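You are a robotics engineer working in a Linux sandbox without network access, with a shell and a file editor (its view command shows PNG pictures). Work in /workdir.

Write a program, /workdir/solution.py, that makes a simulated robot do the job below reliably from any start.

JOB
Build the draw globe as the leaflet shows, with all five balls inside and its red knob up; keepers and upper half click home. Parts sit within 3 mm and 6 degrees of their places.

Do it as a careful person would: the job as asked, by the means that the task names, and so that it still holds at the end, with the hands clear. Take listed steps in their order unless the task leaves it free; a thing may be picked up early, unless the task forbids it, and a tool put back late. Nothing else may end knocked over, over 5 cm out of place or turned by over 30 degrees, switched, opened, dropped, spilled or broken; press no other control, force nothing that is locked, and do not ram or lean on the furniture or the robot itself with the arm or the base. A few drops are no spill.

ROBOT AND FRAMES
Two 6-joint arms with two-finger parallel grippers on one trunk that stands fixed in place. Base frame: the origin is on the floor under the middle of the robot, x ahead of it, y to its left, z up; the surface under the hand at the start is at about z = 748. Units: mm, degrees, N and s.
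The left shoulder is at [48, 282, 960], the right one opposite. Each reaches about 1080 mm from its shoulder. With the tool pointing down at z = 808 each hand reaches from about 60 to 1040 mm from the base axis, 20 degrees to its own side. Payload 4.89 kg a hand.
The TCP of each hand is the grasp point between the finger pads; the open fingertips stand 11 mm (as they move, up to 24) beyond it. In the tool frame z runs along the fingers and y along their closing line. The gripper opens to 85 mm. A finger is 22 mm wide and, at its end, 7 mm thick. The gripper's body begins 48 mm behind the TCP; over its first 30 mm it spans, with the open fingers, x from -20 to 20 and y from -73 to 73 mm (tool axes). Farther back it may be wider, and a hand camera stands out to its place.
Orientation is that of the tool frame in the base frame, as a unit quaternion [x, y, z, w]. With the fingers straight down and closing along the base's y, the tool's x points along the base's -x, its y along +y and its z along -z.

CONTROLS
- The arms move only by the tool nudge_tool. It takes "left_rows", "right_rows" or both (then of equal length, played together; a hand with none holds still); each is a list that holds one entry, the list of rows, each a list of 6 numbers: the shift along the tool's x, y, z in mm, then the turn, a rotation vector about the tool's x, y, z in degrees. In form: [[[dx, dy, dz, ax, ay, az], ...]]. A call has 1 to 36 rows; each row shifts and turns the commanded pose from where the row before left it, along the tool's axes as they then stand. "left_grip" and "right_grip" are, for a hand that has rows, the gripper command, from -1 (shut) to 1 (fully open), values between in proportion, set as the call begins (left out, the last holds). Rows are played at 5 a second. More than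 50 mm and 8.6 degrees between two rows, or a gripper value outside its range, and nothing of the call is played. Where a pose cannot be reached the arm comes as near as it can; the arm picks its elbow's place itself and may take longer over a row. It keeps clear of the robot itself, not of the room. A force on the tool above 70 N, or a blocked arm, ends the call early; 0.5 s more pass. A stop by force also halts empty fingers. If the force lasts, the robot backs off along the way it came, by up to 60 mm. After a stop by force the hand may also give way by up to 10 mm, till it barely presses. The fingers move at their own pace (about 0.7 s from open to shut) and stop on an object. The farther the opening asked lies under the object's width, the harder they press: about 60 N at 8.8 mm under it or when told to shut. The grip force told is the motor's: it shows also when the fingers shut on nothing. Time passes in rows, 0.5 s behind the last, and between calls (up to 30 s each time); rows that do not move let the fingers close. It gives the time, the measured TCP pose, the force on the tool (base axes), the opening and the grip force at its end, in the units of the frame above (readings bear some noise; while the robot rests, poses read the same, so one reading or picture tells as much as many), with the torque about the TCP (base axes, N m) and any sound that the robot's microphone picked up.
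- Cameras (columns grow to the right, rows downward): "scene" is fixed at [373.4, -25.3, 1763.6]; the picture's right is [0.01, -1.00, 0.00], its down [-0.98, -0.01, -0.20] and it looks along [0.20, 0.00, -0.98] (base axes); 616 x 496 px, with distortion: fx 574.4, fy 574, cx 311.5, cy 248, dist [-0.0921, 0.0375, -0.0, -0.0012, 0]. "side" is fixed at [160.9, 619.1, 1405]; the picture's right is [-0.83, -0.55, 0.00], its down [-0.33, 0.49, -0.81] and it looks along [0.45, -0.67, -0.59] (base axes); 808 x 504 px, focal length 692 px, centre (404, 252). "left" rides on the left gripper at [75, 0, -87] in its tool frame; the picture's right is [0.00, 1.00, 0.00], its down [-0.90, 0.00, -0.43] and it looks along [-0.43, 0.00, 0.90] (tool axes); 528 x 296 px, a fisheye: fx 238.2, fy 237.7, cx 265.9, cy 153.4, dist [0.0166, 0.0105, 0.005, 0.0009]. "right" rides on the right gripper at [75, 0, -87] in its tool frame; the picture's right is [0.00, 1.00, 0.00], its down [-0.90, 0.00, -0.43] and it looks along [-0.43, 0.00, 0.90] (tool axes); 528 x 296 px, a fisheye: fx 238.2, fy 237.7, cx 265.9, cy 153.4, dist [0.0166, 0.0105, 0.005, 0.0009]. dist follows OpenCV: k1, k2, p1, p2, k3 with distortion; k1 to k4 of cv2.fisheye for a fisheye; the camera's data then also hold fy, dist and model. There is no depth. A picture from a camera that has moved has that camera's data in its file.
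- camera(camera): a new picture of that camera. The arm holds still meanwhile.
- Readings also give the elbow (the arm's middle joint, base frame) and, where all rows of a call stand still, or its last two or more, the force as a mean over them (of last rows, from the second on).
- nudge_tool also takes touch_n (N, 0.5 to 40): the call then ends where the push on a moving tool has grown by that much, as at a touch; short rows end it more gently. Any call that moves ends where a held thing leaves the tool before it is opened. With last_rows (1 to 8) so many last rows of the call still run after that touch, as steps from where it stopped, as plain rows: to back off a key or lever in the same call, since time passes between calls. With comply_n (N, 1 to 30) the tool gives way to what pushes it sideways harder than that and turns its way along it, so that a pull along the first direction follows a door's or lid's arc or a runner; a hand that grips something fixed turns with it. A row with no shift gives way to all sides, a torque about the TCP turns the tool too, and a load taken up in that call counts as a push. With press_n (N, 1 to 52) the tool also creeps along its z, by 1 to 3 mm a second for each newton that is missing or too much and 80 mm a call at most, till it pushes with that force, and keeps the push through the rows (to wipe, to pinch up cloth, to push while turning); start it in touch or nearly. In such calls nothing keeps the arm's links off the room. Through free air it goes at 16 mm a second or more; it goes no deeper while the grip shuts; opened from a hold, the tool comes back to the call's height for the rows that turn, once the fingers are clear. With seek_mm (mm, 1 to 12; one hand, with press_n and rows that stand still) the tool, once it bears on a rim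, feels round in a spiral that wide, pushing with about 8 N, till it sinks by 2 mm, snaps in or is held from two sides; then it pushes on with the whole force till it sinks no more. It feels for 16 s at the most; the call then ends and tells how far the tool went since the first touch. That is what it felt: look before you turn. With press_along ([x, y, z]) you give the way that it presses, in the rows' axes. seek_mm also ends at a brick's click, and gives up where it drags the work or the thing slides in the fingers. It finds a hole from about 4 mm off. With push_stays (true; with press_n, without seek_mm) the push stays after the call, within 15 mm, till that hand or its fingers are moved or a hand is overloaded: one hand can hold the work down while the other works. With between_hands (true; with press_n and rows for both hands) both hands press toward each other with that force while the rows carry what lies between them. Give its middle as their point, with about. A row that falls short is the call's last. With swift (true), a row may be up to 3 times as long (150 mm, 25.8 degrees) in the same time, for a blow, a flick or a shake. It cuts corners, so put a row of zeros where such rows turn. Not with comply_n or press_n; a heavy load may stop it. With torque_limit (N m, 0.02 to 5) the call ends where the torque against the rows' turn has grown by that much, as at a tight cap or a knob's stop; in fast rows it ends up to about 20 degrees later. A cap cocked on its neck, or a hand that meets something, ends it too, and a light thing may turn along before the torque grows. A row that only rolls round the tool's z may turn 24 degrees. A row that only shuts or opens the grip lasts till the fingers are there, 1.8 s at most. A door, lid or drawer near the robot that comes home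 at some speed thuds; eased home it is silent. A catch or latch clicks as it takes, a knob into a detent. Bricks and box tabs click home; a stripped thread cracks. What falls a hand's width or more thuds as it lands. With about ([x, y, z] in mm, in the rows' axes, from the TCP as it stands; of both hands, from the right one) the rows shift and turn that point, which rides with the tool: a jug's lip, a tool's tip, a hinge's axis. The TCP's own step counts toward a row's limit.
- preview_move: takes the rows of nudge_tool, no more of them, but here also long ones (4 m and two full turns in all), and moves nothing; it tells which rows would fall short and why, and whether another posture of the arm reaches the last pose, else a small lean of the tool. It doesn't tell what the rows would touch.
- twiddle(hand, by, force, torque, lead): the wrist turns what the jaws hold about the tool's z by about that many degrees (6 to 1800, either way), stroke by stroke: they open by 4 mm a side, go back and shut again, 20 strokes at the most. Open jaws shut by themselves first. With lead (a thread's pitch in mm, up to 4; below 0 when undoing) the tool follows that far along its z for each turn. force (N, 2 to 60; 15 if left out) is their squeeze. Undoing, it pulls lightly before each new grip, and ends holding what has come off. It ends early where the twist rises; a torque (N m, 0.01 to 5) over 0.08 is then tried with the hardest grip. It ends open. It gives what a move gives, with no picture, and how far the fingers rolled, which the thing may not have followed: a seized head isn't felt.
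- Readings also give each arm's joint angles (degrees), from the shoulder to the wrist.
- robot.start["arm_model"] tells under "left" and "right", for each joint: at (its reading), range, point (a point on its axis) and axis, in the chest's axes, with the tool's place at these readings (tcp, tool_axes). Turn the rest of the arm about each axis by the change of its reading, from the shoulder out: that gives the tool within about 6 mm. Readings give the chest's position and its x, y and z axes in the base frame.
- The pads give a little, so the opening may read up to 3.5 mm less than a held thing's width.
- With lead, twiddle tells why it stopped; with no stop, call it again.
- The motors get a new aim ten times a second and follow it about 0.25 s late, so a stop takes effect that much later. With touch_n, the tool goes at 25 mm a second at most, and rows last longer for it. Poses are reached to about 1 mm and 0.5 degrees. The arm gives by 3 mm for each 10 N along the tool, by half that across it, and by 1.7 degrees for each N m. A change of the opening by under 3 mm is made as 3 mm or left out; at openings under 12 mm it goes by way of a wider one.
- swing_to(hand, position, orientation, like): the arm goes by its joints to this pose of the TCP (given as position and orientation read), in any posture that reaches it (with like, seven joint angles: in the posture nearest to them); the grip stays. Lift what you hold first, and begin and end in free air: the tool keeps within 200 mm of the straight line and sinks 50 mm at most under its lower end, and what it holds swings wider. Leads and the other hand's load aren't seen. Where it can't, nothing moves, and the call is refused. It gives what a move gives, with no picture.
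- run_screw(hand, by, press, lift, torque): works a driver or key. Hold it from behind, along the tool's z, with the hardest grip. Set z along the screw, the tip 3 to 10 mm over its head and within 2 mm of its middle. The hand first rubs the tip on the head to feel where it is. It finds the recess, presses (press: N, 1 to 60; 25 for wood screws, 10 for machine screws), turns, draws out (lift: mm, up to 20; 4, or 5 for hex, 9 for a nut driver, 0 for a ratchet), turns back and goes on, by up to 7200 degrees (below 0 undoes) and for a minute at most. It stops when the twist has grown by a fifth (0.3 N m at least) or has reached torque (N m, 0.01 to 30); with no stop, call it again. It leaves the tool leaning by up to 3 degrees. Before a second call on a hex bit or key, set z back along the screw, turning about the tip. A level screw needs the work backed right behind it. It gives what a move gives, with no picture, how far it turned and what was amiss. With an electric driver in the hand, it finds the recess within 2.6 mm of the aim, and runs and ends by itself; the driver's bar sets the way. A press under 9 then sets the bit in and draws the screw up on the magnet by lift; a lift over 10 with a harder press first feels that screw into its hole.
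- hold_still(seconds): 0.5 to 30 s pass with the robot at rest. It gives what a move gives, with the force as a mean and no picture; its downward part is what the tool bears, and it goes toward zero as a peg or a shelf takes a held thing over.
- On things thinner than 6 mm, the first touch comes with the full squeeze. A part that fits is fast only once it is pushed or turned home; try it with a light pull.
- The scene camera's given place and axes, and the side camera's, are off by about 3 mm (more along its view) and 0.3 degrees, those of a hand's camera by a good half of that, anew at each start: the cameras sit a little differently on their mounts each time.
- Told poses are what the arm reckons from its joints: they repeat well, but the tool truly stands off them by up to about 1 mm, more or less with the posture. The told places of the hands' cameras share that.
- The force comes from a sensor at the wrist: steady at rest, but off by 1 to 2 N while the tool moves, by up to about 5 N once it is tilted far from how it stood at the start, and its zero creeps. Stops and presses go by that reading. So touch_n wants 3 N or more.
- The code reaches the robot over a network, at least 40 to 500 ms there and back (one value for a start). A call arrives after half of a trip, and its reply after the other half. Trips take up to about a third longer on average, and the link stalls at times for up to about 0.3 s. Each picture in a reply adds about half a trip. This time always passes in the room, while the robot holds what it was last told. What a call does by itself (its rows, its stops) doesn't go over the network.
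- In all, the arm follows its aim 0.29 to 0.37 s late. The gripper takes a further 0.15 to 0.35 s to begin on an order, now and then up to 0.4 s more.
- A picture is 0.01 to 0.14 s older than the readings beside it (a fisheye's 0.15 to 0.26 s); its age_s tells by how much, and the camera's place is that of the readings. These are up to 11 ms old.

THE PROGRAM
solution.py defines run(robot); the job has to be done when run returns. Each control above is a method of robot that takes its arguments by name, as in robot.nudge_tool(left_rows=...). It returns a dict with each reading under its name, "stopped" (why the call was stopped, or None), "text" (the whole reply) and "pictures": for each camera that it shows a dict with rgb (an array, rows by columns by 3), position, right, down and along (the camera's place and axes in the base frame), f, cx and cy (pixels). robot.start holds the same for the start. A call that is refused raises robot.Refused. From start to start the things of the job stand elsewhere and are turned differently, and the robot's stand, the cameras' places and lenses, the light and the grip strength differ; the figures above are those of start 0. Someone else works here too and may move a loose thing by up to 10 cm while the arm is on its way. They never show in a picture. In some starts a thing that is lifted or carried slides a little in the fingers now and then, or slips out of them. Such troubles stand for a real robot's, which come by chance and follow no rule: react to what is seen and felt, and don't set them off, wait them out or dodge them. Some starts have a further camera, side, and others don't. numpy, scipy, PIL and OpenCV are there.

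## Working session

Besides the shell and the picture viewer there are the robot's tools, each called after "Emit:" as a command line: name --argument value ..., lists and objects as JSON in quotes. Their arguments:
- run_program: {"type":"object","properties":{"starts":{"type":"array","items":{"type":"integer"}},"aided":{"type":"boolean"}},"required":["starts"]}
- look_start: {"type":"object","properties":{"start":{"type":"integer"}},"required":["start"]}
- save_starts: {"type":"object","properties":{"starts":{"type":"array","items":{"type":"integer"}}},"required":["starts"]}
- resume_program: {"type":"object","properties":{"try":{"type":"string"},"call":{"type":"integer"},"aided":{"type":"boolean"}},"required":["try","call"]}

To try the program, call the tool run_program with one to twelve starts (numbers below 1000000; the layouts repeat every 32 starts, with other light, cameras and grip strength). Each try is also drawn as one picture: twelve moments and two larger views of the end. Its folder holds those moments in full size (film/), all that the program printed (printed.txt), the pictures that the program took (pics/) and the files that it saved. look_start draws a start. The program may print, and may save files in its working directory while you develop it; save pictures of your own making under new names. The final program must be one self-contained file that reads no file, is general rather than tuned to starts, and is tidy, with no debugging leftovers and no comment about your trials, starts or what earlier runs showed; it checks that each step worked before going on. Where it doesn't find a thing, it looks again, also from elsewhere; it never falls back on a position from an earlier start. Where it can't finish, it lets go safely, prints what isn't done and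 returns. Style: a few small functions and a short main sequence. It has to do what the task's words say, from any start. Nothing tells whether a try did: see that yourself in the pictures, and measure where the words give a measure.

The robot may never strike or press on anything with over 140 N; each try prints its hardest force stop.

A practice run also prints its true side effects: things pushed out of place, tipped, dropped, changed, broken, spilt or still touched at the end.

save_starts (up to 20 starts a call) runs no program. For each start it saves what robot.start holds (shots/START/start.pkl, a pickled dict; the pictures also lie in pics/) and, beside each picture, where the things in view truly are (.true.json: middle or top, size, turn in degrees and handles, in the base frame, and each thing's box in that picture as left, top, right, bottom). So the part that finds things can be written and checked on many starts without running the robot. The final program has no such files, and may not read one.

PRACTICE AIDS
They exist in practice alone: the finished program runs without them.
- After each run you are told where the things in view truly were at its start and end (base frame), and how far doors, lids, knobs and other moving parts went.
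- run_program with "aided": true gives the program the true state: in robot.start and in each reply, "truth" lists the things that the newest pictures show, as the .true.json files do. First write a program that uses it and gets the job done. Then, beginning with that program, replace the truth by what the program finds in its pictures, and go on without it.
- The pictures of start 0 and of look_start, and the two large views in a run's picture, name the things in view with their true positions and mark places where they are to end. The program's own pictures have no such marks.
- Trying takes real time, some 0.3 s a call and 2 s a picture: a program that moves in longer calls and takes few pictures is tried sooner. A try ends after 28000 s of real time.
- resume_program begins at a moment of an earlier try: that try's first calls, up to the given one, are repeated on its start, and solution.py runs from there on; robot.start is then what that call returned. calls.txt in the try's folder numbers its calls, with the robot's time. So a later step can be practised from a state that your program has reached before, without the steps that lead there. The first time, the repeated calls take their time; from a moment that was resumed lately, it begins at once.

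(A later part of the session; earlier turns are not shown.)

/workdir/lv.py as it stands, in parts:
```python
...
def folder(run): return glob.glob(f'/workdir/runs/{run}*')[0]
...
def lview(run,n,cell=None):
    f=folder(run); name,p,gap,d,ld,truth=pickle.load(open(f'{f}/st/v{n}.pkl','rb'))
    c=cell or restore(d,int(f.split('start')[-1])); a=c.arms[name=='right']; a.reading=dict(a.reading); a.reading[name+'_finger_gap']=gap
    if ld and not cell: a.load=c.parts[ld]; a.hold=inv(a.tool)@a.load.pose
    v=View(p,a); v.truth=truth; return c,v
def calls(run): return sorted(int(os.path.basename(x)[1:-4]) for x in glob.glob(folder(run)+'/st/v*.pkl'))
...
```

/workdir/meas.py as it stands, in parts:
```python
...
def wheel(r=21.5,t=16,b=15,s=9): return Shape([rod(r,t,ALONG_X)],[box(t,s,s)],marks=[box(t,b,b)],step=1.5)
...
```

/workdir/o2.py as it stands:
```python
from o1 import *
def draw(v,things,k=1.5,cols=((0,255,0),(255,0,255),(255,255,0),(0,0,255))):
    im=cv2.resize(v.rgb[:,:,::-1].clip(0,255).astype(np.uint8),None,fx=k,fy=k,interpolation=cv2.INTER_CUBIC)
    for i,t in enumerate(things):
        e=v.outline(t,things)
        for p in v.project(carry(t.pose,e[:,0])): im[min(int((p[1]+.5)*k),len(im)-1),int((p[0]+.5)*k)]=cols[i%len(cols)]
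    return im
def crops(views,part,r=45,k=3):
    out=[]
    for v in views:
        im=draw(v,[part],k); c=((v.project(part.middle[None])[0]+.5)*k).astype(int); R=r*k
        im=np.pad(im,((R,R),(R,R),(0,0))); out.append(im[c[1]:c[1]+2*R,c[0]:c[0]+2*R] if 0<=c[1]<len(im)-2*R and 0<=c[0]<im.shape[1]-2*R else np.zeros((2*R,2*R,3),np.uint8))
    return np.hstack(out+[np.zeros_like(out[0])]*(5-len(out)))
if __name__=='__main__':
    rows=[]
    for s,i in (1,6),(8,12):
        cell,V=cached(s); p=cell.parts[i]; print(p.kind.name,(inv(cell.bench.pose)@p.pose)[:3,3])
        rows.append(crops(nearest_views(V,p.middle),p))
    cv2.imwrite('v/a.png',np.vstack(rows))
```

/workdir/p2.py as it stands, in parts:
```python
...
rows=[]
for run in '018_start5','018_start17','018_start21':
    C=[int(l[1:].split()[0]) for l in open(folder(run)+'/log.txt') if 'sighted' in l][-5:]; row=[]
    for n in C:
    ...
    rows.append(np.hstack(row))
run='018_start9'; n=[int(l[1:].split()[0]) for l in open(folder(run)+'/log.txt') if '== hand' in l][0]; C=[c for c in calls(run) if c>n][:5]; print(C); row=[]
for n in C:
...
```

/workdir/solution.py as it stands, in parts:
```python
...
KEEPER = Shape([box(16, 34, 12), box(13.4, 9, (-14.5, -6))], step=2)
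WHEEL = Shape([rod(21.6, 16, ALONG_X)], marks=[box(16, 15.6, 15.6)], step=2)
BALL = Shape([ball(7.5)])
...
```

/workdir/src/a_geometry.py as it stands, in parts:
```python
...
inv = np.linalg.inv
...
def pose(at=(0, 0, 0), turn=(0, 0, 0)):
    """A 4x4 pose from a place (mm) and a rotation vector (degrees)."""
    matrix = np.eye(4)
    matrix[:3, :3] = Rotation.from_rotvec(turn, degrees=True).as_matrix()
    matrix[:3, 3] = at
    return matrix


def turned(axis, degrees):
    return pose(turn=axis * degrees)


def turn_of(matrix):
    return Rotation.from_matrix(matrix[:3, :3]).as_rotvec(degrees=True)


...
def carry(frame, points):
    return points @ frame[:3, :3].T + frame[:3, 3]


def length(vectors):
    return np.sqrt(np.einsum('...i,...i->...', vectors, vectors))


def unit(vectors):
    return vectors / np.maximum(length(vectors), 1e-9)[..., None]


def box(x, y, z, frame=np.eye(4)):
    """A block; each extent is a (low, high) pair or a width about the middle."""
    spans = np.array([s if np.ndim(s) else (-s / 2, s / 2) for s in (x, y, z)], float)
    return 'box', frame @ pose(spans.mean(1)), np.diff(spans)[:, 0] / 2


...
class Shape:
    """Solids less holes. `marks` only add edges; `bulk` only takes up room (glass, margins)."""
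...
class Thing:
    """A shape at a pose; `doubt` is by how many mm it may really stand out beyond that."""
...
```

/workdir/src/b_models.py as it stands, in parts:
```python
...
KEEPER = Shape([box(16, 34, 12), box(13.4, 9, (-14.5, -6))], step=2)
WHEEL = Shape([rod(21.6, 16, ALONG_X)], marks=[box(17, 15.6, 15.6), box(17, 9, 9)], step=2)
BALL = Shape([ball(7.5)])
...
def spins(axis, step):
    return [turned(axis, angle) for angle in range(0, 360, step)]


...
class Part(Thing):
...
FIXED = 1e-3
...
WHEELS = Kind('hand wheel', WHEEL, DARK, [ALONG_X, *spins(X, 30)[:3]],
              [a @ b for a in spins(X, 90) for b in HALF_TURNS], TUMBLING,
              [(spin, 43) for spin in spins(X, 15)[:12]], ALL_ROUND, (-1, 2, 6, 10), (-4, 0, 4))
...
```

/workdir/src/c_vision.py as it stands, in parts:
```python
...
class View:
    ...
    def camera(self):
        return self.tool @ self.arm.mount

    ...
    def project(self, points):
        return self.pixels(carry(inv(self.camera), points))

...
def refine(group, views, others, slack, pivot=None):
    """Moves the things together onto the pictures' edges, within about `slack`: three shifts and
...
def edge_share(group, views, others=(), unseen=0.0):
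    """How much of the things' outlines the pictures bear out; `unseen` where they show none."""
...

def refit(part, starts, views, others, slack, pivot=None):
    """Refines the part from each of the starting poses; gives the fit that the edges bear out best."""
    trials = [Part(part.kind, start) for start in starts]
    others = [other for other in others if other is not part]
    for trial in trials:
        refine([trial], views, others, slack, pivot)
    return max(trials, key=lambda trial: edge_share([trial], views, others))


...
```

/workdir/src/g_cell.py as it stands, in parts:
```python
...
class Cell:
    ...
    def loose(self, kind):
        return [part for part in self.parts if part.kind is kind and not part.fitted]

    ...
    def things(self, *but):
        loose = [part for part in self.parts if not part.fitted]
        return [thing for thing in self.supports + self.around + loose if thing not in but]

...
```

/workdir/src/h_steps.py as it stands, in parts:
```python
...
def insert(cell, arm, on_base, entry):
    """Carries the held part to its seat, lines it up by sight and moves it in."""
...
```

View /workdir/v/a.png

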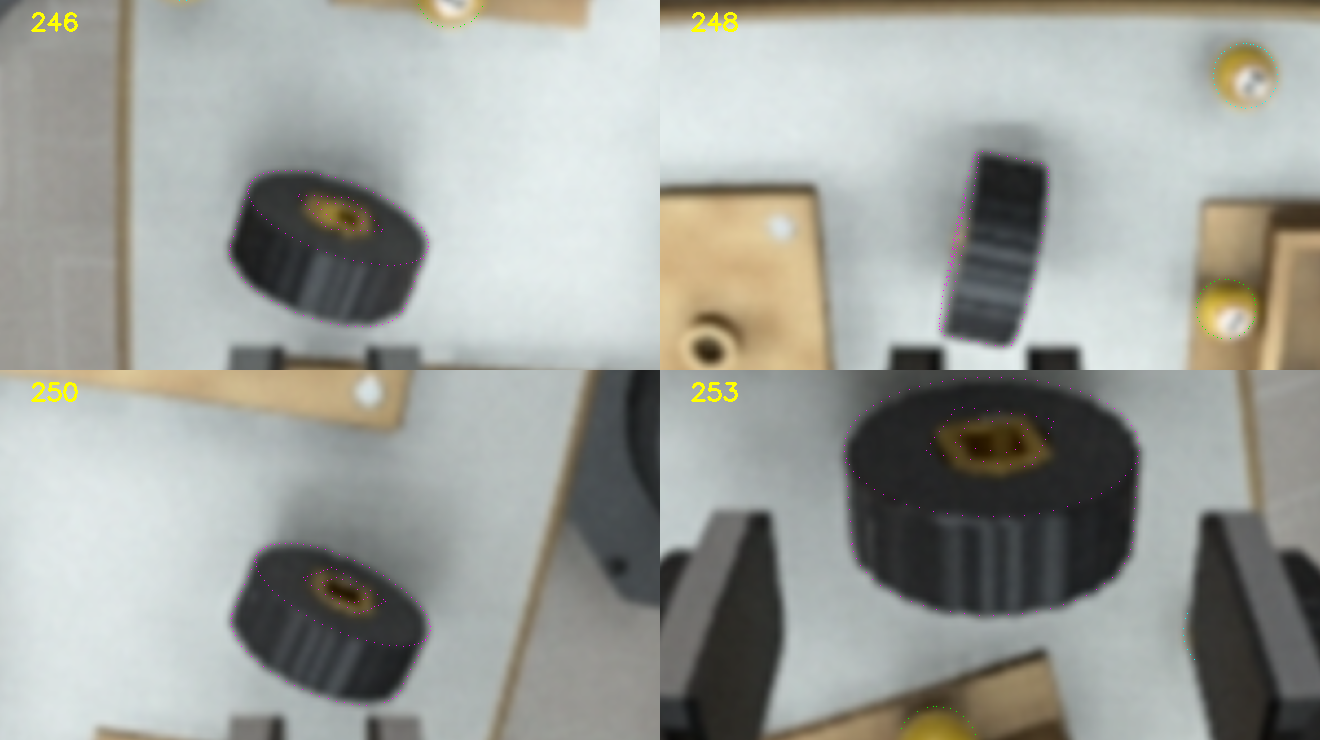

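```bash
cd /workdir; python - <<'E'
p='src/c_vision.py'; s=open(p).read()
s=s.replace('''def refit(part, starts, views, others, slack, pivot=None):
    """Refines the part from each of the starting poses; gives the fit that the edges bear out best."""
    trials = [Part(part.kind, start) for start in starts]
    others = [other for other in others if other is not part]
    for trial in trials:
        refine([trial], views, others, slack, pivot)
    return max(trials, key=lambda trial: edge_share([trial], views, others))
''','''def best_fit(shape, starts, views, others, slack, pivot=None):
    """Refines a shape from each of the starting poses; gives the fit that the edges bear out best."""
    trials = [Thing(shape, start) for start in starts]
    for trial in trials:
        refine([trial], views, others, slack, pivot)
    return max(trials, key=lambda trial: edge_share([trial], views, others))
''')
open(p,'w').write(s)
p='src/b_models.py'; s=open(p).read()
s=s.replace("marks=[box(17, 15.6, 15.6), box(17, 9, 9)], step=2)","marks=[box(16, 15.6, 15.6)], step=2)")
open(p,'w').write(s)
E
cat > p3.py <<'E'
from lv import *
def rr(w,views,th,INS):
    f=best_fit(INS,[w.pose@s for s in spins(X,15)[:6]],views,th,(.5,.5,.5,10,FIXED,FIXED),w.pose)
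    return f'{(turn_of(inv(w.pose)@f.pose)[0]+45)%90-45:4.0f}:{edge_share([f],views,th):.2f}'
for run in '018_start9','018_start5','018_start17','018_start21','018_start0':
    n=[int(l[1:].split()[0]) for l in open(folder(run)+'/log.txt') if '== hand' in l][0]; C=[c for c in calls(run) if c>n]
    cell,_=lview(run,C[3]); V=[lview(run,c,cell)[1] for c in C[:4]]; p=cell.loose(WHEELS)[0]; th=cell.things()
    c,v=lview(run,C[5]); cg,vg=lview(run,C[4])
    for L,h in (16.6,9),(17.6,9),(17.6,0):
        INS=Shape([box(L,15.6,15.6)],[box(18,h,h)] if h else [],step=1)
        print(run,L,h,'far',rr(p,V[:3],th,INS),'near',rr(p,V[3:],th,INS),'all',rr(p,V,th,INS),'grip',rr(cg.loose(WHEELS)[0],[vg],cg.things(),INS),'hand',rr(v.arm.load,[v],c.things(),INS))
E
python p3.py
```

```text
018_start9 16.6 9 far   35:0.41 near    9:0.19 all   38:0.44 grip   31:0.41 hand  -16:0.10
018_start9 17.6 9 far   37:0.39 near  -26:0.27 all   39:0.42 grip   32:0.43 hand   33:0.41
018_start9 17.6 0 far   38:0.40 near  -27:0.28 all   39:0.42 grip   35:0.42 hand   33:0.41
018_start5 16.6 9 far   -9:0.39 near   -1:0.55 all   -2:0.44 grip   -4:0.42 hand   -8:0.39
018_start5 17.6 9 far   -9:0.39 near   -2:0.55 all   -6:0.43 grip   -6:0.46 hand   -3:0.42
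018_start5 17.6 0 far   -8:0.40 near   -1:0.55 all   -4:0.44 grip    3:0.42 hand   -5:0.41
018_start17 16.6 9 far    2:0.52 near   -0:0.44 all    1:0.50 grip   -0:0.46 hand   -0:0.46
018_start17 17.6 9 far    1:0.49 near   -1:0.45 all    1:0.48 grip   -1:0.48 hand    1:0.46
018_start17 17.6 0 far    1:0.52 near   -1:0.45 all    1:0.50 grip   -1:0.48 hand    1:0.46
018_start21 16.6 9 far    2:0.57 near    2:0.48 all    2:0.53 grip   -5:0.42 hand  -43:0.42
018_start21 17.6 9 far    2:0.52 near    2:0.47 all    2:0.51 grip   -2:0.39 hand  -43:0.47
018_start21 17.6 0 far    2:0.54 near    2:0.47 all    2:0.53 grip   -2:0.38 hand  -43:0.48
018_start0 16.6 9 far    2:0.35 near    8:0.46 all    5:0.36 grip   -1:0.45 hand   -3:0.41
018_start0 17.6 9 far  -17:0.32 near    3:0.49 all  -14:0.33 grip   -2:0.44 hand   -4:0.39
018_start0 17.6 0 far  -17:0.33 near    3:0.49 all  -14:0.34 grip   -1:0.44 hand   -3:0.41
```

```bash
cd /workdir; cat > p3.py <<'E'
from lv import *
def patch(w,v):
    side=np.sign(carry(inv(w.pose),v.camera[:3,3])[0]); g=np.arange(-14,14,.2)
    P=carry(w.pose,np.stack([np.full((140,140),side*8.4),*np.meshgrid(g,g)],-1))
    rgb=cv2.remap(v.rgb,v.project(P).astype(np.float32),None,cv2.INTER_CUBIC)
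    b=rgb[...,0]-rgb[...,2]; b=(b-np.median(b))/(rgb.sum(-1)+60); m=(b>.5*np.percentile(b,92)).astype(np.uint8)
    c=max(cv2.findContours(m,0,1)[0],key=cv2.contourArea); r=cv2.minAreaRect(c)
    im=(rgb[:,:,::-1]*1.8).clip(0,255).astype(np.uint8); cv2.polylines(im,[cv2.boxPoints(r).astype(np.int32)],True,(0,255,0))
    face=abs(unit(carry(inv(w.pose),v.camera[:3,3]))[0])
    return cv2.putText(cv2.resize(im,(200,200)),f'{(r[2]+45)%90-45:.0f} f{face:.2f} {cv2.contourArea(cv2.convexHull(c))/r[1][0]/r[1][1]:.2f}',(3,16),0,.55,(255,255,255))
rows=[]
for run in '018_start9','018_start5','018_start17','018_start21','018_start0':
    n=[int(l[1:].split()[0]) for l in open(folder(run)+'/log.txt') if '== hand' in l][0]; C=[c for c in calls(run) if c>n]
    cell,_=lview(run,C[3]); V=[lview(run,c,cell)[1] for c in C[:4]]; p=cell.loose(WHEELS)[0]
    c,v=lview(run,C[5]); cg,vg=lview(run,C[4])
    rows.append(np.hstack([patch(p,x) for x in V]+[patch(cg.loose(WHEELS)[0],vg),patch(v.arm.load,v)]))
cv2.imwrite('v/a.png',np.vstack(rows))
E
python p3.py
```

```text
(no output)
```

View /workdir/v/a.png

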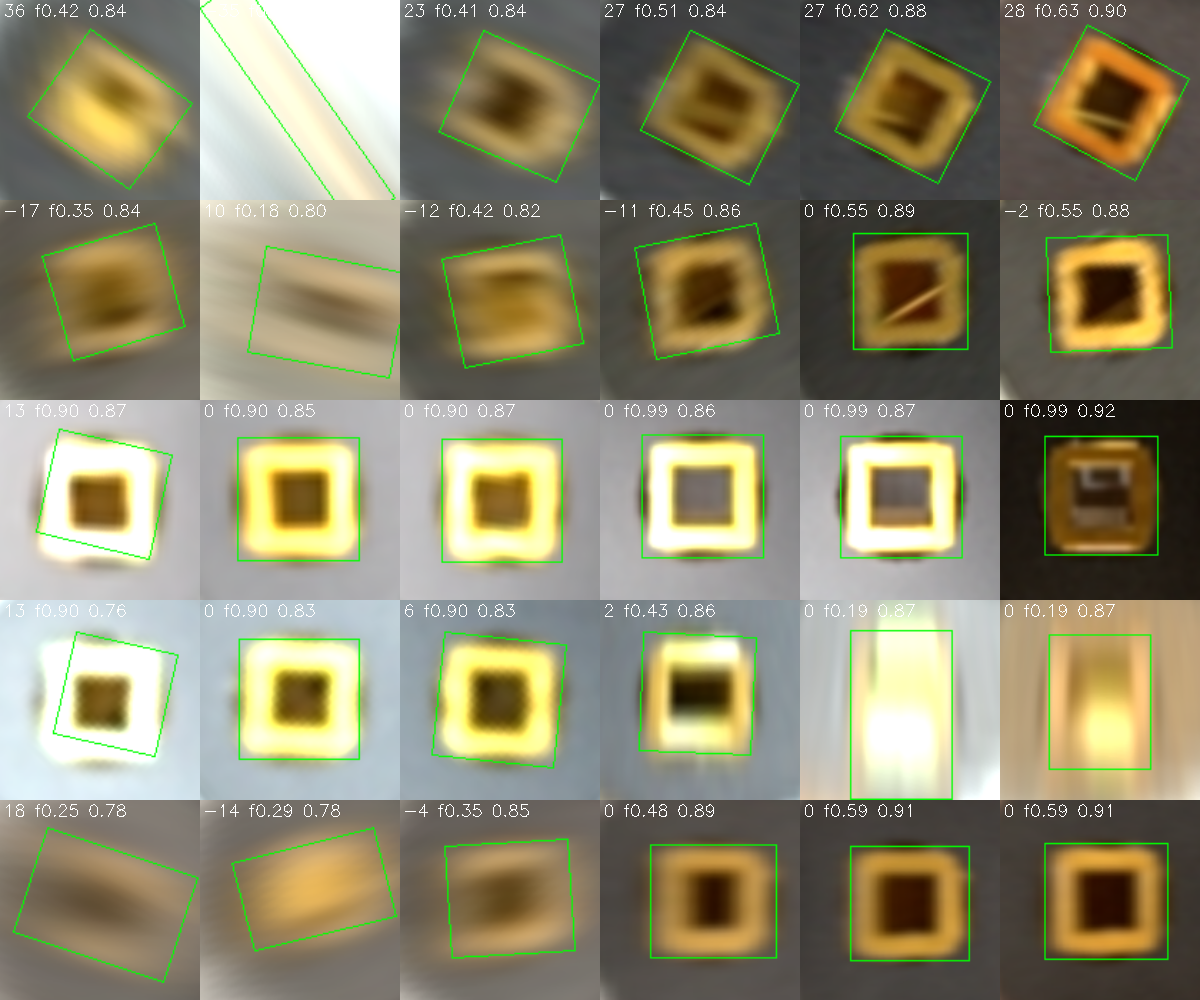

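```bash
cd /workdir; cat >> src/c_vision.py <<'E'


def read_roll(wheel, views):
    """Turns the wheel about its axis to match its square insert, trusting near, head-on views most."""
    grid = np.stack(np.meshgrid(*2 * [np.arange(-12, 12.1, 0.4)]), -1)
    total = 0
    for view in views:
        eye = carry(inv(wheel.pose), view.camera[:3, 3])
        face = carry(wheel.pose, np.insert(grid, 0, 8.4 * np.sign(eye[0]), -1))
        down, across = np.gradient(cv2.remap(view.rgb[..., 0], view.project(face).astype(np.float32), None, cv2.INTER_CUBIC))
        slopes = (across + 1j * down)[length(grid) < 12] + 1e-9
        total += (eye[0] / (eye @ eye)) ** 4 * (slopes ** 4 / np.abs(slopes) ** 2).sum() / (np.abs(slopes) ** 2).sum()
    wheel.pose = wheel.pose @ turned(X, np.degrees(np.angle(total)) / 4)
E
cat > p3.py <<'E'
from lv import *
def rr(w,V):
    q=Part(WHEELS,w.pose); read_roll(q,V); return f'{turn_of(inv(w.pose)@q.pose)[0]:4.0f}'
for run in '018_start9','018_start5','018_start17','018_start21','018_start0':
    n=[int(l[1:].split()[0]) for l in open(folder(run)+'/log.txt') if '== hand' in l][0]; C=[c for c in calls(run) if c>n]
    cell,_=lview(run,C[4]); V=[lview(run,c,cell)[1] for c in C[:5]]; p=cell.loose(WHEELS)[0]
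    c,v=lview(run,C[5])
    print(run,*[rr(p,[x]) for x in V],'| far',rr(p,V[:3]),'all',rr(p,V),'hand',rr(v.arm.load,[v]))
E
python p3.py
```

```text
018_start9   32  -40   28   32   30 | far   30 all   31 hand   30
018_start5  -10   17   -5   -8  -14 | far   -6 all  -12 hand   -5
018_start17    1   -1    0   -0   -0 | far   -0 all   -0 hand   -1
018_start21    1    2    1   -1   -1 | far    1 all    1 hand    3
018_start0   17  -13  -10   -0   -1 | far   -7 all   -1 hand   -1
```

```bash
cd /workdir; for r in 4 5.5; do sed -i -E "s/\[(np.abs\(length\(grid\) - [0-9.]+\) < [0-9.]+|length\(grid\) < 12)\]/[np.abs(length(grid) - $(python -c "print((12+$r)\/2)" 2>/dev/null || python -c "print((12+$r)/2)")) < $(python -c "print((12-$r)/2)")]/" src/c_vision.py; grep -o "\[np.abs(length(grid.*\]" src/c_vision.py; python p3.py; done
```

```text
[np.abs(length(grid) - 8.0) < 4.0]
018_start9   32  -41   28   33   31 | far   30 all   31 hand   31
018_start5  -10   17   -5   -8   -7 | far   -6 all   -7 hand   -5
018_start17    1   -1    0   -0   -0 | far    0 all   -0 hand   -1
018_start21    1    2    1   -0   -1 | far    1 all    1 hand    2
018_start0   17  -15   -9    0   -1 | far   -7 all   -1 hand   -1
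[np.abs(length(grid) - 8.75) < 3.25]
018_start9   31  -42   30   34   31 | far   30 all   31 hand   31
018_start5   -9   17   -4   -7   -5 | far   -6 all   -5 hand   -5
018_start17    3   -1    1   -0   -0 | far    1 all   -0 hand   -0
018_start21    1    1    1   -1   -1 | far    1 all    1 hand    2
018_start0   17  -15   -8    1   -1 | far   -6 all   -0 hand   -0
```

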